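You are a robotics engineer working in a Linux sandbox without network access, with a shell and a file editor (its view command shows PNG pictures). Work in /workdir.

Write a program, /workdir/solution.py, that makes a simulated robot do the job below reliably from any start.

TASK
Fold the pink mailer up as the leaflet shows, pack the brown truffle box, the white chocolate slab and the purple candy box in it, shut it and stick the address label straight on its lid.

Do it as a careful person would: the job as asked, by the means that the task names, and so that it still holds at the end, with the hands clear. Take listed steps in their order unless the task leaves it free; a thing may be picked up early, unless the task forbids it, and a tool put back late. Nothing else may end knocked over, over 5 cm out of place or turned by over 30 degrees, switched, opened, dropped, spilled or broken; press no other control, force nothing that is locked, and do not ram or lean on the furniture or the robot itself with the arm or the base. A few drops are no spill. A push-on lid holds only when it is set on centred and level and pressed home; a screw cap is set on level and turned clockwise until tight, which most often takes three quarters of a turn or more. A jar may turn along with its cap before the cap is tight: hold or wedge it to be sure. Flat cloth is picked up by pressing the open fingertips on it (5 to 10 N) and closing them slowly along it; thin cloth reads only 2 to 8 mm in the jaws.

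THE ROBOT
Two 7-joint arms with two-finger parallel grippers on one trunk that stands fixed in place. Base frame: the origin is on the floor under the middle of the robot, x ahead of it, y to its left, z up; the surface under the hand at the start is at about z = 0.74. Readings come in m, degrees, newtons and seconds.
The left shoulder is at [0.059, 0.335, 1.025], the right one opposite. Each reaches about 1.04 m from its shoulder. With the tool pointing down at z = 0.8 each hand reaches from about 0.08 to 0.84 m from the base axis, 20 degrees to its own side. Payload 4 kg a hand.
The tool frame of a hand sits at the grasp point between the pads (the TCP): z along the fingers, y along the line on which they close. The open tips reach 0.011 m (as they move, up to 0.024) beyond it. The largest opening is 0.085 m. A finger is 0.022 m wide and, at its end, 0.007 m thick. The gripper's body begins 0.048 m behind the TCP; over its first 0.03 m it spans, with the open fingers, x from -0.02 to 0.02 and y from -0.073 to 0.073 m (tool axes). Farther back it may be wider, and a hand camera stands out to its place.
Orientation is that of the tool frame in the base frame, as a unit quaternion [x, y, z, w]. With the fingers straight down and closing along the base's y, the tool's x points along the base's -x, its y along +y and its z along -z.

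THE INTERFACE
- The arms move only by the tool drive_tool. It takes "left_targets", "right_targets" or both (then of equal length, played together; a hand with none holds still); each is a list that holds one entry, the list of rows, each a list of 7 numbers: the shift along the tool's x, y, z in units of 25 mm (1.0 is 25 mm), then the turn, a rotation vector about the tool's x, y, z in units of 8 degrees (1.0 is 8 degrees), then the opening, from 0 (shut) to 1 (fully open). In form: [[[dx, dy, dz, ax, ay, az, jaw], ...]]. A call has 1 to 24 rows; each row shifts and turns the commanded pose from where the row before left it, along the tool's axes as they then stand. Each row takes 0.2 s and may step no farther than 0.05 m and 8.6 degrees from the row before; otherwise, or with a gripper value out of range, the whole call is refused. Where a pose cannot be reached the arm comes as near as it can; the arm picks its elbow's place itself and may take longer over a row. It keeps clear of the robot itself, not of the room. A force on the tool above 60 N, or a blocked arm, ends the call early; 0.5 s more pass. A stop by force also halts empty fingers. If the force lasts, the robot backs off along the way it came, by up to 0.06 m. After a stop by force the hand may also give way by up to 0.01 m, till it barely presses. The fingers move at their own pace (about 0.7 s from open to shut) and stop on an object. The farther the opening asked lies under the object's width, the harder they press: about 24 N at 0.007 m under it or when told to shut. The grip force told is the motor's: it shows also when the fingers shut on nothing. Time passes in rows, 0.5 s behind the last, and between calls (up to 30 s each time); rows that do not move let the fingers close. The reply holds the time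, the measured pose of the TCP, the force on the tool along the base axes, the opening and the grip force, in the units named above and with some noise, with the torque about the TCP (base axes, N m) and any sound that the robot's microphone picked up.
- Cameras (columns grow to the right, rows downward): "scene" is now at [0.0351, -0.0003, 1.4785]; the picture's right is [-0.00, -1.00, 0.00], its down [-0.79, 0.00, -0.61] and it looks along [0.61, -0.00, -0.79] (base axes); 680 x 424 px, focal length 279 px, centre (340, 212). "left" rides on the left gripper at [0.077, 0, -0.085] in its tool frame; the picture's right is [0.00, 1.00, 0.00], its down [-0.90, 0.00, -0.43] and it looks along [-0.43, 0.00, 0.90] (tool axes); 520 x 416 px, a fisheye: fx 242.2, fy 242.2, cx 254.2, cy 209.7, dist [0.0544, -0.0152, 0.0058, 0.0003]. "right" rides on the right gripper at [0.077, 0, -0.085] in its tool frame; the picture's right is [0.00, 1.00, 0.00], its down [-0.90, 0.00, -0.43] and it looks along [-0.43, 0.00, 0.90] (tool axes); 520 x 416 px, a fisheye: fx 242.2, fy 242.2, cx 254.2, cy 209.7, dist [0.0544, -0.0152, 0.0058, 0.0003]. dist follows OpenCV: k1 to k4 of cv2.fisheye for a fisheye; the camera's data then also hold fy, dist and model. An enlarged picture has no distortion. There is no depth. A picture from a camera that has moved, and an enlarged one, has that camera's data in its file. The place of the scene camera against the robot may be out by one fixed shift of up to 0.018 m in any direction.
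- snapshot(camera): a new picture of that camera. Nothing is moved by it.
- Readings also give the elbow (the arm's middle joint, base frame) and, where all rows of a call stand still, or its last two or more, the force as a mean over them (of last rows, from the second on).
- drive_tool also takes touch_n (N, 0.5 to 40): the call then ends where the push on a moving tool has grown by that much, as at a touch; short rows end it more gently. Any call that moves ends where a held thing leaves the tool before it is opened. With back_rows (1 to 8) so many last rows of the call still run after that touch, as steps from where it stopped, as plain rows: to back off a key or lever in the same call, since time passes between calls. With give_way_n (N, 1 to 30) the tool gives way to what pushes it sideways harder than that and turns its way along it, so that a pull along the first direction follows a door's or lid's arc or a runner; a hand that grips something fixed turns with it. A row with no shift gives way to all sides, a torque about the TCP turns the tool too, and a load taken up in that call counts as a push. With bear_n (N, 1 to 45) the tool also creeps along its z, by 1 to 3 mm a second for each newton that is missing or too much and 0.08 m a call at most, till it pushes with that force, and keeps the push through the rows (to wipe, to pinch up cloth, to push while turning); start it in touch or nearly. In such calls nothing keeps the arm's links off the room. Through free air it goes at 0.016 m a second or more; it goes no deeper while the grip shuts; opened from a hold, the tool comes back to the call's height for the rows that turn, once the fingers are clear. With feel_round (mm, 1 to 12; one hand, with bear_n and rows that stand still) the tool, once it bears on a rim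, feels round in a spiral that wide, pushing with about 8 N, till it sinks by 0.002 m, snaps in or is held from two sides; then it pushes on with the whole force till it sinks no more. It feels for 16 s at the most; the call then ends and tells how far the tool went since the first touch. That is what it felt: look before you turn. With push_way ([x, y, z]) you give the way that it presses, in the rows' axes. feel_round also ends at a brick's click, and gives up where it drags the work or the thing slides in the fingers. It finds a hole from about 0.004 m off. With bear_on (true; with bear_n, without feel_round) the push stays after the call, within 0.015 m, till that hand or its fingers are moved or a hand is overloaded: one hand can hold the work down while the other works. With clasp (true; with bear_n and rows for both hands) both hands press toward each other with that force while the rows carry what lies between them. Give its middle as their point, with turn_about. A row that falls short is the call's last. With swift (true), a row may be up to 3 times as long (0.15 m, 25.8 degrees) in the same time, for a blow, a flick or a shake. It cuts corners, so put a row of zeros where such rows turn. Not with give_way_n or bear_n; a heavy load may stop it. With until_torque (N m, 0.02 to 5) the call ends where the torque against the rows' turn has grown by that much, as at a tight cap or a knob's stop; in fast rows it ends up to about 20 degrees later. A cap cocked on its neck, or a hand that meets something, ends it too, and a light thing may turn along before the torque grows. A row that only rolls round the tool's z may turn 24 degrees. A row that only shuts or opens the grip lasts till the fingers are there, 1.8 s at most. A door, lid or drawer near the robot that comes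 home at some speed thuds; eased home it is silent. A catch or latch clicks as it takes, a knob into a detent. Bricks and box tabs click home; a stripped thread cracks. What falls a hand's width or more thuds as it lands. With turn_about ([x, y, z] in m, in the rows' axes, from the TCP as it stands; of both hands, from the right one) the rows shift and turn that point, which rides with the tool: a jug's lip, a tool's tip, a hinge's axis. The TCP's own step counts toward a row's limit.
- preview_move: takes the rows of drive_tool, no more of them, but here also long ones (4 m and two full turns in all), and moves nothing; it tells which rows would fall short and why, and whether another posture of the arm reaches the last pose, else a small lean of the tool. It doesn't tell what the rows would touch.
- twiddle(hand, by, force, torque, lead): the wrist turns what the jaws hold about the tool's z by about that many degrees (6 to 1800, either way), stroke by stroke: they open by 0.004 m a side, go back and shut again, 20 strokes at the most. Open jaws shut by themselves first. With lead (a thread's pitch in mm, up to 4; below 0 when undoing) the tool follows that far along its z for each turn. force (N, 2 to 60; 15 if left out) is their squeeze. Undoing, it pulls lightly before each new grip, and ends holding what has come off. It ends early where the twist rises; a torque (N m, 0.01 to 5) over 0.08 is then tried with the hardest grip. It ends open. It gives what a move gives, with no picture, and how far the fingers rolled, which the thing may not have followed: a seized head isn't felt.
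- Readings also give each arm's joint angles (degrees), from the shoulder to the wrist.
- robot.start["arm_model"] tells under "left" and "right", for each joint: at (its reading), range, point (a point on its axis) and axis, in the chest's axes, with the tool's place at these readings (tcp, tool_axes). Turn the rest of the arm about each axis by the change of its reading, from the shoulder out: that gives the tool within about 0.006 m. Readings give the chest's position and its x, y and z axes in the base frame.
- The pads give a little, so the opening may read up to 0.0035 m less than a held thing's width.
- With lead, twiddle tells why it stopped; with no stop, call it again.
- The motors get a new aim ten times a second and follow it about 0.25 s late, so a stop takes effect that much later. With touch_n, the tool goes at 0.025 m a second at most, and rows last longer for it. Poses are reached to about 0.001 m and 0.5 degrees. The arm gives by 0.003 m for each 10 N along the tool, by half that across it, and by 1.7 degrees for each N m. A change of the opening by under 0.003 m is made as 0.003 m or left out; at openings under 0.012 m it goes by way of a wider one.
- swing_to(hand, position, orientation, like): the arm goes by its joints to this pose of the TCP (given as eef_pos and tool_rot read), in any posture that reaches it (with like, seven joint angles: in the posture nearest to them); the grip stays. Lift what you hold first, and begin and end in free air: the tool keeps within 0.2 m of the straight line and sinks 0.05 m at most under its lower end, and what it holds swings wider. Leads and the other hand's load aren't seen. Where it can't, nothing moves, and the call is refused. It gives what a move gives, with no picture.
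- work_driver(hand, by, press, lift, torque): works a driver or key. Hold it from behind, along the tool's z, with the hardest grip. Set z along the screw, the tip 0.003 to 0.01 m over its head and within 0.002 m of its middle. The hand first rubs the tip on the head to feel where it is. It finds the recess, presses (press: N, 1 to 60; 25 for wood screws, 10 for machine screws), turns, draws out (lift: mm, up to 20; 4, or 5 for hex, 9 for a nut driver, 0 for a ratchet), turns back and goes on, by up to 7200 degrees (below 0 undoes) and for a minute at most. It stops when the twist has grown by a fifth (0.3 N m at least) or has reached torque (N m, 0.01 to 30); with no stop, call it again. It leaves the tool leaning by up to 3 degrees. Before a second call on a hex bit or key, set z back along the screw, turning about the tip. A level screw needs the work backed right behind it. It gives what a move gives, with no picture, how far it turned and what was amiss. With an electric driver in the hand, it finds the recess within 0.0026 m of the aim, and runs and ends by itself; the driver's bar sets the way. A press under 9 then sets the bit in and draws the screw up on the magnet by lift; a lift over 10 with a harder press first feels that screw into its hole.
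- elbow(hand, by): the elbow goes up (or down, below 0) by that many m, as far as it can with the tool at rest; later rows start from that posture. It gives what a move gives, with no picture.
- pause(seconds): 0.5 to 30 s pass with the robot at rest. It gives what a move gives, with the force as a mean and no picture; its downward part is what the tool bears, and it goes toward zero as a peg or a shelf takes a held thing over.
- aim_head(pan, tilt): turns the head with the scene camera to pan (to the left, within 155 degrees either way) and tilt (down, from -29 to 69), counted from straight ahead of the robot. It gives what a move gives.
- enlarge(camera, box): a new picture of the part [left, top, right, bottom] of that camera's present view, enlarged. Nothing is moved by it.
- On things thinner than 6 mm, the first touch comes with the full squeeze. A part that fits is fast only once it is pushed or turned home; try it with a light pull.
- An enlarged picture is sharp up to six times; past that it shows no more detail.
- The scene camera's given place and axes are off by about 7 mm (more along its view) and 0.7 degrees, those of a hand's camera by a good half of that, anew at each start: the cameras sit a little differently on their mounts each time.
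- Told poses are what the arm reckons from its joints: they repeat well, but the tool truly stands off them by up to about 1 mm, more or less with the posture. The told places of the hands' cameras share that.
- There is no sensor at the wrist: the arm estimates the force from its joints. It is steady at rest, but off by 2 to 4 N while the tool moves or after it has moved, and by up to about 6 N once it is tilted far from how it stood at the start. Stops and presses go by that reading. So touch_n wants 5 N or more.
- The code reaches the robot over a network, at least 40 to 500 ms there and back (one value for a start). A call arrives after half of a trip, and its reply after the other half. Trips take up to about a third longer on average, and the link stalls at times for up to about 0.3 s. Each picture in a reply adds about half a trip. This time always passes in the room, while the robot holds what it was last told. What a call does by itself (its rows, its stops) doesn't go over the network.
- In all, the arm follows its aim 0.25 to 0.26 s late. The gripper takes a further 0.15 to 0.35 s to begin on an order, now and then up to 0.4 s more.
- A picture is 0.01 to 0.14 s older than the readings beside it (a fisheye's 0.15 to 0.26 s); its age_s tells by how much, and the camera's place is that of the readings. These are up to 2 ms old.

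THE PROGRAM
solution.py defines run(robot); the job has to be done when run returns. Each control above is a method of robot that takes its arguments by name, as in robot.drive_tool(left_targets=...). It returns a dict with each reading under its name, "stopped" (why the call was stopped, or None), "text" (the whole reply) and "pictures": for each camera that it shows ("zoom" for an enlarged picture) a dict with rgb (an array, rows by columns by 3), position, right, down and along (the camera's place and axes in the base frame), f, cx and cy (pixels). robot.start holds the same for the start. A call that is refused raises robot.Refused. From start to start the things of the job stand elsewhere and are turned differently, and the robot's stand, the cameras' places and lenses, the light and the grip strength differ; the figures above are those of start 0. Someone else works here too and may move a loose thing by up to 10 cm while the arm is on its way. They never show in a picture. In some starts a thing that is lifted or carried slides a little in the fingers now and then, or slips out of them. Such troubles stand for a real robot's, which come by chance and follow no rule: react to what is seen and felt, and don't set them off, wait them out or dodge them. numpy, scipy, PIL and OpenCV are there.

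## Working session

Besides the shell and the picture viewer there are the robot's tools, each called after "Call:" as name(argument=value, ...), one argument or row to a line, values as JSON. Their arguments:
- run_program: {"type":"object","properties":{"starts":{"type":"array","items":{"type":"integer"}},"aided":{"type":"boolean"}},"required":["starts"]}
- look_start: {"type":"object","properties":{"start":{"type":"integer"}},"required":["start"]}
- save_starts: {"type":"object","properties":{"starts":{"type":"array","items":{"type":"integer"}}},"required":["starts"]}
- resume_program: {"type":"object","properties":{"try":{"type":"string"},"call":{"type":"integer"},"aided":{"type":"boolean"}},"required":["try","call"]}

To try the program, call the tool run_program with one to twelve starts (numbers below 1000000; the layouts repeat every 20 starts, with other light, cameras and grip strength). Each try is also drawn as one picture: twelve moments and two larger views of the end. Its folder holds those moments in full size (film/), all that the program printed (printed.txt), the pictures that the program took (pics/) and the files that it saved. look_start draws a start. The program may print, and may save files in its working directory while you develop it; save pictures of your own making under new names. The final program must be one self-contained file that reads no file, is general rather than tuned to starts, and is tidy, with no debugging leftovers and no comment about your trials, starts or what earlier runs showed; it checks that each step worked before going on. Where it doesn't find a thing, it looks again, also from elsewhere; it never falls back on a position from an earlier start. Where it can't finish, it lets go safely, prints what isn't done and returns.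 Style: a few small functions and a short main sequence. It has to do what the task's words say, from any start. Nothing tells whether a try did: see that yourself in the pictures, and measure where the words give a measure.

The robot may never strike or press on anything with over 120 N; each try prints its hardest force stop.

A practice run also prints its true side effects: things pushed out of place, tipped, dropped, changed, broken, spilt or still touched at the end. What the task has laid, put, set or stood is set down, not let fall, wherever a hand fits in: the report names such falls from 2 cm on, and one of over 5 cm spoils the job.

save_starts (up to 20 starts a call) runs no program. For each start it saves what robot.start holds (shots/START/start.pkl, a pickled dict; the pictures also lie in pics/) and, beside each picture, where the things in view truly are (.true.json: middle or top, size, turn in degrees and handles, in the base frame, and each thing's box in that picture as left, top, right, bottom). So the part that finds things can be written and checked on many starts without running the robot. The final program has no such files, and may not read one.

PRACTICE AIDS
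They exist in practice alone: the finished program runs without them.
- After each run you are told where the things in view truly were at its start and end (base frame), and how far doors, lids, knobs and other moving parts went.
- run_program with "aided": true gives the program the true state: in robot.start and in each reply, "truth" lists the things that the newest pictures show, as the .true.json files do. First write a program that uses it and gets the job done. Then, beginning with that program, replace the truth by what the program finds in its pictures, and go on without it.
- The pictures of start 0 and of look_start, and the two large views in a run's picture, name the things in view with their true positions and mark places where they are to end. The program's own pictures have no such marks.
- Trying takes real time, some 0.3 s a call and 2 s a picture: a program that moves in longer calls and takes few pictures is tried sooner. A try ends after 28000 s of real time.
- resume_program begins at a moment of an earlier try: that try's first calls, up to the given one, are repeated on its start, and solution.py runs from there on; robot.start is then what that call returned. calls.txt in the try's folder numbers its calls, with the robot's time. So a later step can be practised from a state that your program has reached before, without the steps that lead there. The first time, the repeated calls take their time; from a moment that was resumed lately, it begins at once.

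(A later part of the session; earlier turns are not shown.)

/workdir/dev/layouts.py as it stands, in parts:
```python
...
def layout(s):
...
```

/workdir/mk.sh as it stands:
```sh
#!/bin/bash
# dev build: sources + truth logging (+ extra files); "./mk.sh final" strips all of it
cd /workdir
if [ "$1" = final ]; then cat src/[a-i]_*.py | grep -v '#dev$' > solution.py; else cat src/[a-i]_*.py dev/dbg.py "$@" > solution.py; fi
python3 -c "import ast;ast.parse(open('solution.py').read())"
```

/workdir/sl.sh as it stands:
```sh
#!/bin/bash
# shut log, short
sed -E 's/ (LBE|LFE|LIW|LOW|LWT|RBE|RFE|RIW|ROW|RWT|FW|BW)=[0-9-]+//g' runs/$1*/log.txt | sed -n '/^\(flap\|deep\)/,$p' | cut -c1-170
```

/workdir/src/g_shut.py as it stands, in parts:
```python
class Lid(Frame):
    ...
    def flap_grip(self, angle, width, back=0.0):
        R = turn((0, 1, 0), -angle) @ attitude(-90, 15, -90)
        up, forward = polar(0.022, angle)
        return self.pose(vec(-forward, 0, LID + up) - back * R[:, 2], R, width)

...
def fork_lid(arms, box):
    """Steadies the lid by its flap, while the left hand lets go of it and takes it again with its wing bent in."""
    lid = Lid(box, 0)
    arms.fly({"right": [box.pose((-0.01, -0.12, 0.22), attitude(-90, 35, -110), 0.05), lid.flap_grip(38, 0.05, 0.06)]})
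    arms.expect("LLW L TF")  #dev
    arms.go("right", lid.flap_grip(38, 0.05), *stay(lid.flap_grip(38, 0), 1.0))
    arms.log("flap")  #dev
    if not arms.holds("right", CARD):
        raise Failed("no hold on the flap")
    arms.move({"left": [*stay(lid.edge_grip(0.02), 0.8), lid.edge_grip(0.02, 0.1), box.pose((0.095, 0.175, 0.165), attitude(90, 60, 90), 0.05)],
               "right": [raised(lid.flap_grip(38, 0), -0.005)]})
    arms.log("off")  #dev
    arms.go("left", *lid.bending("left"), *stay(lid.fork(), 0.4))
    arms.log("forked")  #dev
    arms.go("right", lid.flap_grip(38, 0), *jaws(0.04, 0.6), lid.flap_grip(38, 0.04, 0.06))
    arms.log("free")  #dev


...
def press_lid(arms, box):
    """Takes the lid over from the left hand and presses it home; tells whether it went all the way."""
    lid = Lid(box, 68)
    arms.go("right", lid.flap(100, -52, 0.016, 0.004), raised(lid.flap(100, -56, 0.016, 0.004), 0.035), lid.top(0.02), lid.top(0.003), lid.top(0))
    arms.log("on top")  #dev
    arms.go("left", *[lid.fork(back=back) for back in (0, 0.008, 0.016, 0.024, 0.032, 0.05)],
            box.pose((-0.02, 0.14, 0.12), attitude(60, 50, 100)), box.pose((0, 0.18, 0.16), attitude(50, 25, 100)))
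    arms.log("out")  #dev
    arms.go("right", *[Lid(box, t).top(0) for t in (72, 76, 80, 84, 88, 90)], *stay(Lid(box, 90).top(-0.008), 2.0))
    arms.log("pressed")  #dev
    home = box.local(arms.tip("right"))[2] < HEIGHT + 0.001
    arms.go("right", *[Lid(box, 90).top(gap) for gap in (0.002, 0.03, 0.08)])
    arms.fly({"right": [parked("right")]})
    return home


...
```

```bash
cd /workdir; ./sl.sh 057; tail -3 runs/057*/log.txt
```

```text
deep     t505 l 59,63,140 F-2,3,10 w3.2 | d1,1,2 y-0 TF=12
frest    t512 l 59,63,140 F-1,4,9 w2.9 r 44,43,211 F-1,1,-2 w0.0 | d-0,1,1 y-0 TF=54
squeezed t519 l 59,63,140 F-2,1,10 w3.2 r 56,-63,132 F-3,5,-1 w5.9 | d1,1,2 y-0 RLW=172 TF=54
rrest    t521 l 59,63,140 F-2,1,10 w2.9 r 57,-116,131 F-1,4,-2 w50.4 | d1,1,1 y-0 RLW=90 TF=54
flap     t527 l 59,63,140 F-1,1,11 w3.2 r 44,0,191 F-3,1,-1 w2.9 | d1,1,1 y-0 RLW=90 TF=38
off      t529 l 95,175,164 F-3,3,2 w50.0 r 46,0,190 F-2,-0,4 w3.2 | d1,1,1 y-0 RLW=90 TF=40
forked   t532 l 53,64,132 F-0,1,-1 w15.7 r 45,0,190 F-3,-1,5 w3.2 | d1,1,1 y-0 LLW=152 RLW=90 TF=40
free     t535 l 52,64,132 F-3,1,0 w14.8 r 8,-16,236 F-0,1,-1 w40.0 | d-0,2,1 y1 LLW=154 RLW=90 TF=41
lowered  t541 l 4,64,106 F-0,1,3 w15.1 r -20,-83,80 F-1,3,-1 w0.0 | d-3,1,1 y2 LLW=153 L=43 RLW=98 TF=41
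at flap  t545 l 4,64,105 F-0,1,3 w15.1 r -54,42,169 F-1,0,-1 w0.0 | d-3,1,1 y2 LLW=153 L=43 RLW=90 TF=41
NOTE t546 stopped in row 5 (left hand): the held thing left the tool
f120     t548 l 5,64,106 F-2,1,3 w15.7 r -45,42,103 F-5,1,0 w0.0 | d-0,1,1 y1 LLW=152 L=44 RLW=90 TF=120
in       t549 l -7,64,85 F2,-0,5 w15.7 r -58,42,76 F-2,-0,1 w0.0 | d-0,1,1 y1 LLW=152 L=65 RLW=90 TF=115
on top   t551 l -8,64,83 F-0,2,1 w15.1 r -25,-5,103 F1,1,2 w0.0 | d-0,1,2 y1 LLW=153 L=67 RLW=90 TF=104
out      t554 l 0,180,160 F-1,-1,-2 w17.3 r -25,-5,103 F0,1,2 w0.0 | d-1,2,1 y1 LLW=92 L=67 RLW=90 TF=104
pressed  t558 l 0,180,160 F-1,0,-2 w17.3 r -32,-5,62 F-1,1,4 w0.0 | d-1,2,1 y1 LLW=92 L=91 RLW=90 TF=88
  see 01l mailer 0.90 0.2s err 2.3,-1.1,0.3 was 1.0,-1.7,-0.9 lid=92
shut     t564 l 23,4,182 F1,2,1 w17.3 | d-2,1,1 y-0 LLW=92 L=91 RLW=90 TF=88
pressed  t558 l 0,180,160 F-1,0,-2 w17.3 r -32,-5,62 F-1,1,4 w0.0 | d-1,2,1 y1 BW=91 FW=89 LLW=92 LWT=87 L=91 RIW=89 RLW=90 ROW=90 RWT=90 TF=88
  see 01l mailer 0.90 0.2s err 2.3,-1.1,0.3 was 1.0,-1.7,-0.9 lid=92
shut     t564 l 23,4,182 F1,2,1 w17.3 | d-2,1,1 y-0 BW=91 FW=89 LIW=92 LLW=92 LWT=87 L=91 RIW=89 RLW=90 RWT=90 TF=88
```

```bash
cd /workdir; ./mk.sh; time python3 dev/fake.py 0 3 11 2>&1 | cut -c1-260 | head -80
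```

```text
time [426]
take_edge:714/lift_edge:689 | left low 1 ALL
fold_side:991/fold_ears:900 | left link-LLW 2 ALL
pack:1256/drag_item:1155 | left link-LWT 2 ALL
pack:1256/drag_item:1155 | left link-LIW 1 ALL
shut:1409/fork_lid:1356 | right j2 6 ALL
shut:1411/tuck_flap:1380 | left knuckle-LOW 2 ALL
shut:1411/tuck_flap:1380 | left knuckle-LWT -2 ALL
shut:1411/tuck_flap:1380 | left knuckle-LFE 0 ALL
shut:1411/tuck_flap:1380 | left link-LOW -2 ALL
shut:1411/tuck_flap:1380 | left tip-LIW 0 ALL
shut:1412/press_lid:1389 | left knuckle-LFE 2 ALL
shut:1412/press_lid:1389 | left knuckle-LOW -2 ALL
shut:1412/press_lid:1389 | left knuckle-LWT -1 ALL
shut:1412/press_lid:1389 | left tip-LIW 1 ALL
shut:1412/press_lid:1389 | left tip-LOW 2 ALL
shut:1412/press_lid:1389 | left tip-LWT 1 ALL
shut:1412/press_lid:1389 | left j4 margin 3 ALL
fetch_label:1455/take_label:1435 | right tip-label feeder 8 ALL
stick_label:1482 | right tip-RLW 1 ALL
stick_label:1482 | right tip-RWT 2 ALL
stick_label:1482 | right tip-RIW 2 ALL
stick_label:1482 | right tip-ROW 2 ALL
real	0m13.110s
user	0m13.130s
sys	0m0.115s
```

```bash
cd /workdir; cat dev/fake.py | cut -c1-220
```

```text
"""Offline stand-in for the robot: kinematics, clearances, time. usage: python3 dev/fake.py starts [-v]"""
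import sys,pickle,inspect,importlib.util,numpy as np
sys.path.insert(0,'/workdir/dev')
from scipy.spatial.transform import Rotation as Rot
import kin
from layouts import layout,ITEMS
V=lambda *a:np.array(a,float)
def rz(d): return Rot.from_euler('z',d,degrees=True).as_matrix()
def ry(d): return Rot.from_euler('y',d,degrees=True).as_matrix()
def ext(w): return float(np.interp(w,[0,.02,.034,.05,.065,.075,.085],[.024,.0238,.023,.0208,.0176,.0147,.011]))
_c={}
def hand_boxes(w):
    k=round(w,3)
    if k in _c: return _c[k]
    e=ext(w); f=w/0.085; B=[]
    def box(n,x0,x1,y0,y1,z0,z1): B.append((n,V((x0+x1)/2,(y0+y1)/2,(z0+z1)/2),np.eye(3),np.abs(V(x1-x0,y1-y0,z1-z0))/2))
    def link(hx,a,b,r):
        d=V(0,b[0]-a[0],b[1]-a[1]); L=np.linalg.norm(d); d/=L; x=V(1,0,0)
        B.append(('link',V(0,(a[0]+b[0])/2,(a[1]+b[1])/2),np.stack([x,np.cross(d,x),d],1),V(hx,r,L/2+r)))
    for s in (1,-1):
        box('tip',-.011,.011,s*w/2,s*(w/2+.0065),e-.0375,e); box('tip',-.008,.008,s*w/2,s*(w/2+.0125),e-.04,e-.007)
        box('knuckle',-.014,.014,s*(w/2+.002),s*(w/2+.028),e-.054,e-.04)
        k2=(s*(.056+.009*f**.6),-.063-.025*f)
        link(.014,(s*(w/2+.024),e-.049),k2,.0065); link(.019,(s*(w/2+.0075),e-.044),(s*.013,-.079),.006); link(.008,k2,(s*.031,-.085),.007)
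    box('palm',-.02,.02,-.04,.04,-.1,-.065); box('palm',-.015,.015,-.022,.022,-.07,-.049)
    for a in (0,45):
        B.append(('body',V(0,0,-.15),rz(a),V(.034,.034,.05))); B.append(('wrist',V(0,0,-.28),rz(a),V(.04,.04,.08)))
    box('block',-.056,-.03,-.016,.016,-.121,-.083); box('cam',.06,.097,-.014,.014,-.117,-.083); box('cam',.03,.07,-.006,.006,-.127,-.1); box('cam',.03,.078,-.046,.046,-.17,-.135)
    _c[k]=([b[0] for b in B],np.array([b[1] for b in B]),np.array([b[2] for b in B]),np.array([b[3] for b in B])); return _c[k]
_g=np.array([(x,y,z) for x in (-1,0,1) for y in (-1,0,1) for z in (-1,-.5,0,.5,1) if max(abs(x),abs(y),abs(z))==1],float)
def world(p,R,w):
    n,c,Q,s=hand_boxes(w); return n,p+c@R.T,R@Q,s
def pts(B): n,c,Q,s=B; return c[:,None]+np.einsum('bij,bpj->bpi',Q,_g[None]*s[:,None])
def dist(B,P):
    """distance of every box to the nearest of the points"""
    n,c,Q,s=B; d=np.abs(np.einsum('bpi,bij->bpj',P[None]-c[:,None],Q))-s[:,None]
    return (np.linalg.norm(np.maximum(d,0),axis=2)+np.minimum(d.max(2),0)).min(1)
def one(c,size,yaw): return ['x'],V(*c)[None],rz(yaw)[None],V(*size)[None]/2
def gap(A,B):
    PA=pts(A); d=np.minimum(dist(A,pts(B).reshape(-1,3)),[dist(B,p).min() for p in PA]) if len(B[0])==1 else dist(A,pts(B).reshape(-1,3))
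    i=d.argmin(); return d[i],A[0][i]
def poly_pts(poly,h=0.006):
    import cv2
    poly=np.array(poly,np.float32); lo,hi=poly.min(0),poly.max(0)
    P=[(x,y) for x in np.arange(lo[0],hi[0],0.011) for y in np.arange(lo[1],hi[1],0.011) if cv2.pointPolygonTest(poly,(float(x),float(y)),False)>0]
    for a,b in zip(poly,np.roll(poly,-1,0)):
        P+=list(np.linspace(a,b,int(np.linalg.norm(b-a)/h)+2))
    return np.c_[np.array(P),np.zeros(len(P))]
def rect(l,w): return [(0,-w),(l,-w),(l,w),(0,w)]
# name: parent, origin in parent, outward azimuth in parent, outline (x outward)
PAN={'FW':(None,(-.0565,0),180,rect(.0625,.09)),'BW':(None,(.0565,0),0,rect(.0635,.09)),'L':('BW',(.0635,0),0,rect(.109,.082)),'TF':('L',(.109,0),0,[(0,-.078),(.04,-.078),(.056,-.062),(.056,.062),(.04,.078),(0,.078)])}
for c,s in (('L',1),('R',-1)):
    ear=lambda k:[(0,k*.0025),(.05,k*.0025),(.05,k*.0445),(.028,k*.058),(0,k*.0595)]
    PAN[c+'FE']=('FW',(0,-s*.09),-90*s,ear(s)); PAN[c+'BE']=('BW',(0,s*.09),90*s,ear(-s))
    PAN[c+'LW']=('L',(0,s*.082),90*s,[(0,-s*.002),(.035,-s*.022),(.053,-s*.048),(.053,-s*.084),(0,-s*.102)])
    PAN[c+'OW']=(None,(0,s*.093),90*s,rect(.063,.0565)); PAN[c+'WT']=(c+'OW',(.063,0),0,rect(.007,.054)); PAN[c+'IW']=(c+'WT',(.007,0),0,rect(.062,.052))
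PP={k:poly_pts(v[3]) for k,v in PAN.items()}
def panels(origin,yaw,ang):
    T={None:(V(*origin)+(0,0,.0015),rz(yaw))}; out={}
    for k,(par,o,az,_) in PAN.items():
        p,R=T[par]; T[k]=(p+R@V(*o,0),R@rz(az)@ry(-ang.get(k,0))); out[k]=T[k][0]+PP[k]@T[k][1].T
    return out
class Refused(Exception): pass
class Fake:
    Refused=Refused; fake=True
    def __init__(s,n,verbose=False):
        s.start=pickle.load(open(f'/workdir/shots/{n%20}/start.pkl','rb')); s.T=layout(n%20); s.start['truth']=list(s.T.values()); s.v=verbose; s.n=n
        s.t=0; s.q={}; s.p={}; s.R={}; s.w={}; s.warn={}; s.pan={}; s.calls=0; s.off=set(); s.log=[]
        for h in ('left','right'):
            s.q[h]=V(*s.start[h+'_joint angles']); s.p[h]=V(*s.start[h+'_eef_pos']); s.R[h]=Rot.from_quat(s.start[h+'_tool_rot']).as_matrix(); s.w[h]=0.085
        s.obs={k:one(s.T[k]['centre'],np.maximum(s.T[k]['size'],.002),s.T[k]['yaw']) for k in (*ITEMS,'label feeder','address label')}
        b=s.T['parcel board']['centre']; s.obs['leaflet']=one((b[0]+.29,b[1]-.03,.89),(.04,.36,.3),0)
    def expect(s,box,ang,skip=()):
        s.pan={k:v for k,v in panels(box.origin,box.yaw,ang).items() if k not in skip}
    def slide(s,places,shape):
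        sh=np.array(shape)
        for k,B in s.obs.items():
            if k in s.off or k=='address label': continue
            P=pts(B).reshape(-1,3)
            for p in places:
                l=p.local(P)[:,None,:2]; s.flag(s.where(),'card-'+k,np.maximum(sh[:,:2]-l,l-sh[:,2:]).max(2).min()*1000,6)
    def where(s):
        f=[x for x in inspect.stack(0) if x.filename.endswith('solution.py') and x.function not in ('move','go','fly','note','<listcomp>','run','<dictcomp>','<lambda>','expect_none','sweep','approach','park')]
        return '/'.join(f'{x.function}:{x.lineno}' for x in f[::-1][-2:]) or 'top:%d'%([x.lineno for x in inspect.stack(0) if x.function in ('run','fold_box')]+[0])[0]
    def flag(s,w,key,val,lim):
        if val<lim: s.warn[w,key]=min(val,s.warn.get((w,key),9e9))
    def reply(s):
        r=dict(stopped=None,text='',clock=s.t,truth=list(s.T.values()),pictures={})
        for h in s.p:
            r.update({h+'_eef_pos':s.p[h].copy(),h+'_tool_rot':Rot.from_matrix(s.R[h]).as_quat(),h+'_contact_force':[0,0,20],h+'_moment':[0,0,0],h+'_gripper_width':s.w[h],h+'_gripper_force':0,h+'_joint angles':s.q[h].cop
        return r
    def lift(s,by): s.p['left']=s.p['left']+(0,0,by); return s.p['left'].copy()
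    def pause(s,seconds): s.t+=seconds+.2; return s.reply()
    def snapshot(s,camera): r=s.reply(); r['pictures']={camera:s.start['pictures'][camera]}; s.t+=.3; return r
    def enlarge(s,camera,box): return s.reply()
    def swing_to(s,hand,position,orientation,like):
        s.p[hand]=V(*position); s.R[hand]=Rot.from_quat(orientation).as_matrix(); s.q[hand],e=kin.ik(hand,s.p[hand],s.R[hand],like); s.t+=3; s.flag(s.where(),'swing IK',-e*1000,-2); return s.reply()
    def aim_head(s,pan,tilt): return s.reply()
    def check(s,w,hands):
        W={h:world(s.p[h],s.R[h],s.w[h]) for h in s.p}
        if np.linalg.norm(s.p['left']-s.p['right'])<.45:
            d,n=gap(W['left'],W['right']); d2,n2=gap(W['right'],W['left']); s.flag(w,f'hands {n}/{n2}',min(d,d2)*1000,8)
        J={h:kin.fk(h,s.q[h])[2] for h in s.p}
        seg=lambda h:np.vstack([np.linspace(J[h][3],J[h][5],8),np.linspace(J[h][5],J[h][6],4)])
        s.flag(w,'arms',np.linalg.norm(seg('left')[:,None]-seg('right')[None],axis=2).min()*1000,135)
        for h in hands:
            q=s.q[h]; lo,hi=np.array(kin.AM[h]['range']).T; m=np.minimum(q-lo,hi-q)
            s.flag(w,f'{h} j{m.argmin()+1} margin',m.min(),4); s.flag(w,f'{h} j2',q[1],8); s.flag(w,f'{h} j4',q[3],20)
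            s.flag(w,f'{h} elbow z',J[h][3][2]*1000,900)
            P=pts(W[h]); z=P[:,:,2].min(1); body=[i for i,n in enumerate(W[h][0]) if n!='tip']
            s.flag(w,f'{h} low',(z[body].min()-.751)*1000,3)
            for k,B in s.obs.items():
                if k not in s.off and np.linalg.norm(B[1][0]-s.p[h])<.4:
                    d,n=gap(W[h],B); s.flag(w,f'{h} {n}-{k}',d*1000,10)
            for k,Pp in s.pan.items():
                if np.linalg.norm(Pp.mean(0)-s.p[h])<.3:
                    d=dist(W[h],Pp)-.0015
                    if np.ptp(Pp[:,2])<.001 and Pp[0,2]<.752: d=d+9*np.array([n=='tip' for n in W[h][0]])
                    i=d.argmin(); s.flag(w,f'{h} {W[h][0][i]}-{k}',d[i]*1000,2.5)
    def drive_tool(s,left_targets=None,right_targets=None,swift=False,touch_n=None,**o):
        T={h:t[0] for h,t in (('left',left_targets),('right',right_targets)) if t}; w=s.where(); s.calls+=1
        n=len(next(iter(T.values()))); assert 1<=n<=24 and all(len(t)==n for t in T.values())
        for i in range(n):
            dt=.2; moved=[]
            for h,t in T.items():
                r=V(*t[i]); d=r[:3]*.025; a=r[3:6]*8; k=3 if swift else 1
                assert np.linalg.norm(d)<=.05*k+1e-9 and np.linalg.norm(a)<=8.6*k and 0<=r[6]<=1,(w,r)
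                if np.abs(r[:6]).max()<1e-9:
                    if abs(r[6]*.085-s.w[h])>1e-4 and n==1: dt=.9
                    if abs(r[6]*.085-s.w[h])<1e-4: continue
                moved.append(h)
                s.p[h]=s.p[h]+s.R[h]@d; s.R[h]=s.R[h]@Rot.from_rotvec(a,degrees=True).as_matrix(); s.w[h]=r[6]*.085
                q,e=kin.ik(h,s.p[h],s.R[h],s.q[h],it=25); s.flag(w,f'{h} IK',-e*1000,-2)
                dt=max(dt,np.abs(q-s.q[h]).max()/60); s.q[h]=q
                if touch_n: dt=max(dt,np.linalg.norm(d)/.025)
            s.t+=dt
            if moved: s.check(w,moved)
        s.t+=.7; s.log.append((w,s.t,{h:s.q[h].round().astype(int).tolist() for h in T}))
        if s.v: print(s.calls,'%.0f'%s.t,*s.log[-1][::2])
        return s.reply()
def go(n,verbose=False,path='/workdir/solution.py'):
    import io,contextlib
    sp=importlib.util.spec_from_file_location('solution',path); m=importlib.util.module_from_spec(sp); sp.loader.exec_module(m)
    r=Fake(n,verbose)
    with contextlib.redirect_stdout(sys.stdout if verbose else io.StringIO()): m.run(r)
    return r
def _job(n):
    r=go(n,'-v' in sys.argv); return n,r.t,r.warn
if __name__=='__main__':
    import multiprocessing as mp
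    starts=range(20) if sys.argv[1]=='all' else [int(x) for x in sys.argv[1].split(',')]
    with mp.Pool(2) as pool: res=pool.map(_job,starts,1) if len(starts)>1 else [_job(starts[0])]
    print('time',[int(t) for n,t,w in res]); A={}
    import re
    for n,t,w in res:
        bad=0
        for (wh,k),v in w.items():
            A.setdefault((wh if '-l' in sys.argv else re.sub(r':\d+','',wh),k),{}).setdefault(n,[]).append((v,wh))
            bad+='IK' in k and v<-60 or 'j2' in k and v<-20
            if bad>1: break
    for (w,k),l in list(A.items())[:70]:
        o=sorted((min(v),n) for n,v in l.items())
        print(o[0][0][1],'|',k,'%.0f'%o[0][0][0],[n for v,n in o] if len(l)<len(res) else 'ALL')
```

```bash
cd /workdir; for v in "38 15" "38 5" "32 10" "32 15"; do set -- $v; sed -e "s/attitude(-90, 15, -90)/attitude(-90, $2, -90)/" -e "s/flap_grip(38/flap_grip($1/g" src/g_shut.py > /tmp/g.py; cat src/[a-f]_*.py /tmp/g.py src/[h-i]_*.py dev/dbg.py > solution.py; echo "== $v"; python3 dev/fake.py 0,3,11,13 2>&1 | grep -E 'fork_lid|crease_|take_lid|lower_lid' | cut -c1-200; done; ./mk.sh; python3 - <<'E'
import sys; sys.path.insert(0,'dev')
from layouts import layout
print([(n,round(layout(n)['parcel board']['centre'][1],3)) for n in range(20)])
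E
```

```text
== 38 15
shut:1409/fork_lid:1345 | right j2 3 [11, 3, 0]
== 38 5
shut:1409/fork_lid:1345 | right j2 8 [11, 3]
== 32 10
shut:1409/fork_lid:1345 | right j2 7 [11, 3]
== 32 15
shut:1409/fork_lid:1345 | right j2 6 [11, 3]
[(0, np.float64(-0.07)), (1, -0.02), (2, -0.07), (3, -0.12), (4, -0.02), (5, -0.02), (6, -0.02), (7, -0.02), (8, np.float64(0.03)), (9, -0.02), (10, -0.02), (11, -0.12), (12, 0.03), (13, np.float64(0.029)), (14, -0.07), (15, -0.006), (16, np.float64(-0.02)), (17, -0.02), (18, -0.02), (19, -0.12)]
```

```bash
cd /workdir; sed -i "s/attitude(-90, 15, -90)/attitude(-90, 6, -90)/" src/g_shut.py; for d in runs/04[89]* runs/05[0-3]*; do echo -n "$d "; grep -A1 '^pressed  t' $d/log.txt | sed -E 's/.* r (-?[0-9]+,-?[0-9]+,-?[0-9]+) (F[^ ]+).* L=([0-9]+).*/\1 \2 L=\3/; s/  see [0-9a-z]+ mailer//' | tr '\n' ' ' | cut -c1-140; echo; done; grep -h touch runs/05[0-2]*/log.txt | cut -c1-60 | awk '{print $2}' | tr '\n' ' '
```

```text
runs/048_start11 -33,-4,63 F2,-2,7 L=91  0.91 0.2s err 4.8,1.8,0.4 was -8.9,-3.5,-4.0 lid=92 

runs/048_start14 -32,-5,62 F-0,-2,6 L=91  0.91 0.2s err 3.1,0.2,-0.5 was -8.4,-4.8,-4.2 lid=92 

runs/048_start17 
runs/048_start19 -33,-4,62 F2,-3,8 L=91  0.91 0.2s err 1.1,-1.5,0.2 was -4.7,-3.7,-2.2 lid=92 

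runs/048_start2 
runs/048_start3 -33,-4,62 F-0,1,4 L=91  0.94 0.2s err 4.6,1.8,-0.4 was -6.6,-4.2,-3.5 lid=91 

runs/048_start5 -32,-4,63 F-1,-2,5 L=91  0.94 0.2s err 1.4,2.7,0.0 was -5.7,-1.6,-3.7 lid=92 

runs/048_start9 -32,-5,62 F-1,1,5 L=91  0.92 0.2s err 3.3,-1.2,0.1 was -4.1,-3.9,-3.6 lid=92 

runs/049_start10 
runs/049_start12 -33,-5,62 F-2,-2,5 L=91  0.91 0.2s err 4.3,-0.1,0.4 was -7.8,-6.9,-3.6 lid=92 

runs/049_start13 
runs/049_start15 -31,-4,62 F-0,-2,7 L=91  0.92 0.2s err 3.7,1.0,0.6 was -5.3,-2.3,-2.4 lid=91 

runs/049_start16 -33,-5,62 F-1,-1,7 L=91  0.89 0.2s err 3.5,-1.6,0.2 was -6.2,-4.7,-2.5 lid=92 

runs/049_start18 
runs/049_start4 
runs/049_start6 
runs/049_start7 
runs/049_start8 
runs/050_start21 -32,-5,62 F1,-2,8 L=91  0.88 0.2s err 2.4,0.6,-0.0 was -5.7,-2.0,-2.9 lid=92 

runs/050_start22 -33,-4,62 F-1,-1,5 L=91  0.91 0.2s err 0.7,-0.0,-0.1 was -6.5,-6.0,-3.5 lid=92 

runs/050_start24 -32,-6,62 F-1,-1,5 L=91  0.90 0.2s err 1.8,0.8,0.7 was -5.4,-2.2,-3.4 lid=92 

runs/050_start26 -32,-4,63 F-1,-1,8 L=91  0.89 0.2s err 1.6,-1.4,0.1 was -4.8,-3.4,-2.6 lid=89 

runs/050_start27 -33,-5,63 F1,-1,4 L=91  0.92 0.2s err 3.4,0.0,0.4 was -8.7,-4.4,-3.8 lid=92 

runs/050_start28 
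runs/050_start30 -32,-5,63 F-0,-0,7 L=91  0.92 0.2s err 4.6,0.1,0.3 was -4.4,-2.7,-2.6 lid=92 

runs/050_start33 -32,-5,63 F1,-1,5 L=91  0.92 0.2s err 4.7,-0.5,-0.0 was -6.8,-2.8,-2.9 lid=92 

runs/050_start37 -33,-4,62 F-1,-1,6 L=91  0.92 0.2s err 6.1,-1.1,0.1 was -6.1,-4.1,-3.0 lid=92 

runs/050_start38 -32,-5,62 F2,0,3 L=91  0.89 0.2s err -0.5,-0.2,0.5 was -7.6,-5.0,-3.2 lid=92 

runs/051_start40 
runs/051_start43 
runs/051_start45 
runs/051_start49 
runs/051_start51 
runs/051_start52 
runs/051_start54 
runs/051_start55 
runs/051_start56 
runs/051_start59 
runs/052_start60 -32,-4,62 F-1,2,4 L=91  0.90 0.2s err 0.4,-0.2,1.1 was -6.3,-2.2,-3.4 lid=92 

runs/052_start63 -32,-5,62 F1,-1,5 L=91  0.89 0.2s err 1.8,0.2,0.5 was -6.4,-3.2,-2.7 lid=92 

runs/052_start65 -32,-5,63 F1,-1,6 L=91  0.88 0.2s err 3.7,-1.5,-0.0 was -7.4,-4.9,-3.1 lid=92 

runs/052_start66 -33,-6,62 F-0,-1,4 L=91  0.90 0.2s err 3.9,2.0,0.3 was -6.4,-3.1,-3.0 lid=92 

runs/052_start69 
runs/052_start71 -33,-6,62 F-0,0,7 L=91  0.92 0.2s err 3.8,-1.7,-0.5 was -6.4,-5.2,-4.0 lid=92 

runs/052_start72 -31,-6,62 F-0,1,4 L=91  0.91 0.2s err 4.1,-1.0,-0.0 was -4.1,-3.5,-2.9 lid=92 

runs/052_start74 -33,-5,62 F-0,-1,6 L=91  0.99 0.2s err 3.9,2.0,-0.6 was -7.9,-3.0,-3.8 lid=92 

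runs/052_start77 -32,-4,64 F-1,-1,9 L=91  0.92 0.2s err 1.0,-1.1,-0.1 was -4.3,-6.3,-2.9 lid=92 

runs/052_start78 -33,-5,62 F2,1,3 L=91  0.93 0.2s err 2.2,0.1,-0.4 was -6.7,-3.4,-4.0 lid=92 

runs/053_start72 -33,-5,68 F-2,-3,15 L=87  0.13 1.0s MISSED was 5.2,-43.4,8.1 

0.1 -0.3 -0.3 -0.3 -0.4 -0.2 -0.1 -0.1 -0.2 0.1 0.2 -0.1 -1.7 0.1 -0.2 -0.5 0.0 -0.1 -0.1 -0.2 -0.1 0.1 -0.2 -0.2 -0.4 0.0 0.1 -0.2 -1.5 -0.2 
```

```bash
cd /workdir; sed -i 's/< HEIGHT + 0.001$/< HEIGHT - 0.0005/' src/g_shut.py; grep -n "home =" src/g_shut.py; ./mk.sh; cp -r src old/src_1400
```

```text
137:    home = box.local(arms.tip("right"))[2] < HEIGHT - 0.0005
```

Call:
run_program(
  starts=[80,81,83,84,86,88,91,93,97,99],
  aided=true,
)

```text
start 80: the program ran to its end; ended at 483 s after 213 calls; force stops 0; side effects: none; picture: runs/058_start80/film.png
truly, at the start (base frame, m): pink mailer middle [0.515, -0.07, 0.749], turned -90.0 degrees; brown truffle box middle [0.516, 0.278, 0.757], turned -104.0 degrees; pink mailer inside top [0.519, -0.07, 0.751], turned -90.0 degrees; white chocolate slab middle [0.74, 0.191, 0.756], turned -23.0 degrees; purple candy box middle [0.744, 0.277, 0.757], turned 39.0 degrees; address label middle [0.563, -0.39, 0.824], turned -90.0 degrees; pink mailer right wall top middle [0.515, -0.23, 0.749], turned to -0.0 degrees (shut 90.0, open 0.0); pink mailer right outer wall middle [0.515, -0.195, 0.749], turned to 0.0 degrees (shut 90.0, open 0.0); pink mailer right inner wall middle [0.515, -0.264, 0.749], turned to -0.0 degrees (shut 90.0, open 0.0); pink mailer right front ear middle [0.428, -0.185, 0.749], turned to -0.0 degrees (shut 90.0, open 0.0); pink mailer right back ear middle [0.602, -0.185, 0.749],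 turned to 0.0 degrees (shut 90.0, open 0.0); pink mailer front wall middle [0.427, -0.07, 0.749], turned to 0.0 degrees (shut 90.0, open 0.0); label feeder middle [0.621, -0.39, 0.785], turned -90.0 degrees; pink mailer back wall middle [0.603, -0.07, 0.749], turned to -0.0 degrees (shut 90.0, open 0.0); parcel board middle [0.61, -0.07, 0.744], turned -90.0 degrees; pink mailer right lid wing middle [0.69, -0.175, 0.749], turned to 0.0 degrees (shut 90.0, open 0.0)
truly, at the end (base frame, m): pink mailer inside top [0.477, -0.075, 0.751], turned -88.0 degrees; address label middle [0.476, -0.093, 0.812], turned -87.0 degrees; label feeder middle [0.621, -0.39, 0.785], turned -90.0 degrees; pink mailer right wall top middle [0.476, -0.165, 0.812], turned to 91.8 degrees (shut 90.0, open 0.0); pink mailer right outer wall middle [0.477, -0.169, 0.781], turned to 89.6 degrees (shut 90.0, open 0.0); pink mailer right lid wing middle [0.477, -0.156, 0.787], turned to 91.2 degrees (shut 90.0, open 0.0); pink mailer right inner wall middle [0.476, -0.161, 0.781], turned to 87.5 degrees (shut 90.0, open 0.0); red checked napkin middle [0.793, 0.463, 0.76], its own corners [[0.688, 0.486, 0.741], [0.743, 0.412, 0.741], [0.754, 0.383, 0.741], [0.905, 0.533, 0.741]], 26% lying open; pink mailer lid middle [0.474, -0.075, 0.81], turned to 91.5 degrees (shut 90.0, open 0.0); pink mailer back wall middle [0.529, -0.073, 0.781], turned to 90.9 degrees (shut 90.0, open 0.0); pink mailer tuck flap middle [0.42, -0.077, 0.78], turned to 88.1 degrees (shut 90.0, open 0.0); pink mailer front wall middle [0.417, -0.077, 0.781], turned to 89.3 degrees (shut 90.0, open 0.0); pink t-shirt middle [0.766, -0.629, 0.772], its own corners (two of the hem, then the upper outer ends) [[0.77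, -0.708, 0.741], [0.762, -0.636, 0.741], [0.864, -0.58, 0.741], [0.689, -0.684, 0.741]], the middle of its top edge [0.788, -0.545, 0.745], 20% lying open; pink mailer left wall top middle [0.47, 0.015, 0.812], turned to 91.4 degrees (shut 90.0, open 0.0); parcel board middle [0.611, -0.07, 0.744], turned -90.0 degrees
truly, parts that move: pink mailer right wall top turns from 90 (shut) to 0 (open) degrees: -0 at the start, -0 to 98.8 on the way, 91.8 at the end; pink mailer right outer wall turns from 90 (shut) to 0 (open) degrees: 0 at the start, -0.1 to 90.4 on the way, 89.6 at the end; pink mailer right inner wall turns from 90 (shut) to 0 (open) degrees: -0 at the start, -0 to 109.3 on the way, 87.5 at the end; pink mailer right front ear turns from 90 (shut) to 0 (open) degrees: -0 at the start, -0 to 156.8 on the way, 89.5 at the end; pink mailer right back ear turns from 90 (shut) to 0 (open) degrees: 0 at the start, -38 to 172 on the way, 89.5 at the end; pink mailer front wall turns from 90 (shut) to 0 (open) degrees: 0 at the start, 0 to 89.7 on the way, 89.3 at the end; pink mailer back wall turns from 90 (shut) to 0 (open) degrees: -0 at the start, -0.1 to 162.3 on the way, 90.9 at the end; pink mailer right lid wing turns from 90 (shut) to 0 (open) degrees: 0 at the start, 0 to 172 on the way, 91.2 at the end

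start 81: the program ran to its end; ended at 489 s after 209 calls; force stops 0; side effects: none; picture: runs/058_start81/film.png
truly, at the start (base frame, m): pink mailer middle [0.512, -0.006, 0.749], turned 139.0 degrees; brown truffle box middle [0.329, 0.265, 0.757], turned -128.0 degrees; pink mailer inside top [0.509, -0.009, 0.751], turned 139.0 degrees; white chocolate slab middle [0.459, 0.252, 0.756], turned -139.0 degrees; purple candy box middle [0.589, 0.342, 0.757], turned 131.0 degrees; address label middle [0.463, -0.34, 0.824], turned -90.0 degrees; pink mailer left back ear middle [0.542, -0.147, 0.749], turned to 0.0 degrees (shut 90.0, open 0.0); pink mailer left outer wall middle [0.606, -0.088, 0.749], turned to 0.0 degrees (shut 90.0, open 0.0); pink mailer back wall middle [0.454, -0.072, 0.749], turned to -0.0 degrees (shut 90.0, open 0.0); pink mailer left lid wing middle [0.476, -0.207, 0.749], turned to 0.0 degrees (shut 90.0, open 0.0); pink mailer left wall top middle [0.632, -0.111, 0.749], turned to -0.0 degrees (shut 90.0, open 0.0); parcel board middle [0.51, -0.02, 0.744], turned -90.0 degrees; pink mailer left inner wall middle [0.658, -0.134, 0.749], turned to -0.0 degrees (shut 90.0, open 0.0); pink mailer lid middle [0.397, -0.137, 0.749], turned to 0.0 degrees (shut 90.0, open 0.0); pink mailer left front ear middle [0.656, -0.016, 0.749], turned to -0.0 degrees (shut 90.0, open 0.0); label feeder middle [0.521, -0.34, 0.785], turned -90.0 degrees
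truly, at the end (base frame, m): pink mailer inside top [0.477, -0.035, 0.751], turned -87.0 degrees; address label middle [0.479, -0.056, 0.812], turned -85.0 degrees; label feeder middle [0.521, -0.34, 0.785], turned -90.0 degrees; red checked napkin middle [0.693, 0.513, 0.76], its own corners [[0.588, 0.536, 0.741], [0.643, 0.462, 0.741], [0.654, 0.433, 0.741], [0.805, 0.583, 0.741]], 26% lying open; pink t-shirt middle [0.666, -0.579, 0.772], its own corners (two of the hem, then the upper outer ends) [[0.67, -0.658, 0.741], [0.662, -0.586, 0.741], [0.764, -0.53, 0.741], [0.589, -0.634, 0.741]], the middle of its top edge [0.688, -0.495, 0.745], 20% lying open; pink mailer right wall top middle [0.478, -0.125, 0.812], turned to 91.7 degrees (shut 90.0, open 0.0); pink mailer right outer wall middle [0.478, -0.128, 0.781], turned to 89.6 degrees (shut 90.0, open 0.0); pink mailer right lid wing middle [0.478, -0.116, 0.787], turned to 90.3 degrees (shut 90.0, open 0.0); pink mailer right inner wall middle [0.477, -0.121, 0.781], turned to 87.6 degrees (shut 90.0, open 0.0); pink mailer left wall top middle [0.469, 0.055, 0.812], turned to 92.7 degrees (shut 90.0, open 0.0); pink mailer left outer wall middle [0.469, 0.059, 0.781], turned to 89.6 degrees (shut 90.0, open 0.0); pink mailer lid middle [0.474, -0.035, 0.81], turned to 91.5 degrees (shut 90.0, open 0.0); pink mailer left lid wing middle [0.47, 0.047, 0.787], turned to 89.5 degrees (shut 90.0, open 0.0); pink mailer left inner wall middle [0.469, 0.052, 0.781], turned to 86.7 degrees (shut 90.0, open 0.0); pink mailer back wall middle [0.529, -0.032, 0.781], turned to 90.9 degrees (shut 90.0, open 0.0)
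truly, parts that move: pink mailer left back ear turns from 90 (shut) to 0 (open) degrees: 0 at the start, -77.8 to 169 on the way, 89.5 at the end; pink mailer left outer wall turns from 90 (shut) to 0 (open) degrees: 0 at the start, -5.1 to 90.3 on the way, 89.6 at the end; pink mailer back wall turns from 90 (shut) to 0 (open) degrees: -0 at the start, -0 to 162.4 on the way, 90.9 at the end; pink mailer left lid wing turns from 90 (shut) to 0 (open) degrees: 0 at the start, -0.2 to 150.5 on the way, 89.5 at the end; pink mailer left wall top turns from 90 (shut) to 0 (open) degrees: -0 at the start, -0.7 to 99 on the way, 92.7 at the end; pink mailer left inner wall turns from 90 (shut) to 0 (open) degrees: -0 at the start, -0 to 108.6 on the way, 86.7 at the end; pink mailer lid turns from 90 (shut) to 0 (open) degrees: 0 at the start, -1.7 to 91.5 on the way, 91.5 at the end; pink mailer left front ear turns from 90 (shut) to 0 (open) degrees: -0 at the start, -0 to 155.4 on the way, 89.5 at the end

start 83: the program ran to its end; ended at 489 s after 205 calls; force stops 0; side effects: none; picture: runs/058_start83/film.png
truly, at the start (base frame, m): pink mailer middle [0.415, -0.12, 0.749], turned -90.0 degrees; brown truffle box middle [0.339, 0.172, 0.757], turned 94.0 degrees; pink mailer inside top [0.419, -0.12, 0.751], turned -90.0 degrees; white chocolate slab middle [0.629, 0.175, 0.756], turned 21.0 degrees; purple candy box middle [0.425, 0.246, 0.757], turned 91.0 degrees; address label middle [0.463, -0.44, 0.824], turned -90.0 degrees; pink mailer right back ear middle [0.502, -0.235, 0.749], turned to 0.0 degrees (shut 90.0, open 0.0); pink mailer right wall top middle [0.415, -0.28, 0.749], turned to -0.0 degrees (shut 90.0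, open 0.0); pink mailer right outer wall middle [0.415, -0.245, 0.749], turned to 0.0 degrees (shut 90.0, open 0.0); pink mailer right inner wall middle [0.415, -0.314, 0.749], turned to -0.0 degrees (shut 90.0, open 0.0); pink mailer right lid wing middle [0.59, -0.225, 0.749], turned to 0.0 degrees (shut 90.0, open 0.0); label feeder middle [0.521, -0.44, 0.785], turned -90.0 degrees; pink mailer left inner wall middle [0.415, 0.074, 0.749], turned to -0.0 degrees (shut 90.0, open 0.0); pink mailer left back ear middle [0.502, -0.005, 0.749], turned to 0.0 degrees (shut 90.0, open 0.0); pink mailer back wall middle [0.503, -0.12, 0.749], turned to -0.0 degrees (shut 90.0, open 0.0); pink mailer right front ear middle [0.328, -0.235, 0.749], turned to -0.0 degrees (shut 90.0, open 0.0)
truly, at the end (base frame, m): pink mailer middle [0.442, -0.048, 0.749], turned -80.0 degrees; brown truffle box middle [0.458, -0.109, 0.76], turned 13.0 degrees; pink mailer inside top [0.446, -0.048, 0.751], turned -80.0 degrees; white chocolate slab middle [0.437, -0.003, 0.759], turned 14.0 degrees; purple candy box middle [0.443, -0.062, 0.76], turned 20.0 degrees; address label middle [0.464, -0.44, 0.823], turned -90.0 degrees; label feeder middle [0.522, -0.44, 0.785], turned -90.0 degrees; red checked napkin middle [0.693, 0.413, 0.76], its own corners [[0.588, 0.437, 0.741], [0.643, 0.362, 0.741], [0.654, 0.334, 0.741], [0.804, 0.483, 0.741]], 26% lying open; pink mailer right lid wing middle [0.463, -0.127, 0.848], turned to 91.5 degrees (shut 90.0, open 0.0); pink mailer right wall top middle [0.457, -0.137, 0.812], turned to 92.8 degrees (shut 90.0, open 0.0); pink mailer right outer wall middle [0.457, -0.141, 0.781], turned to 89.6 degrees (shut 90.0, open 0.0); pink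 mailer right inner wall middle [0.456, -0.134, 0.781], turned to 86.6 degrees (shut 90.0, open 0.0); pink mailer tuck flap middle [0.415, -0.053, 0.91], turned to 51.7 degrees (shut 90.0, open 0.0); pink mailer lid middle [0.47, -0.044, 0.86], turned to 30.8 degrees (shut 90.0, open 0.0); parcel board middle [0.511, -0.12, 0.744], turned -90.0 degrees; pink t-shirt middle [0.666, -0.679, 0.772], its own corners (two of the hem, then the upper outer ends) [[0.671, -0.758, 0.741], [0.662, -0.686, 0.741], [0.764, -0.629, 0.741], [0.589, -0.733, 0.741]], the middle of its top edge [0.688, -0.595, 0.745], 20% lying open
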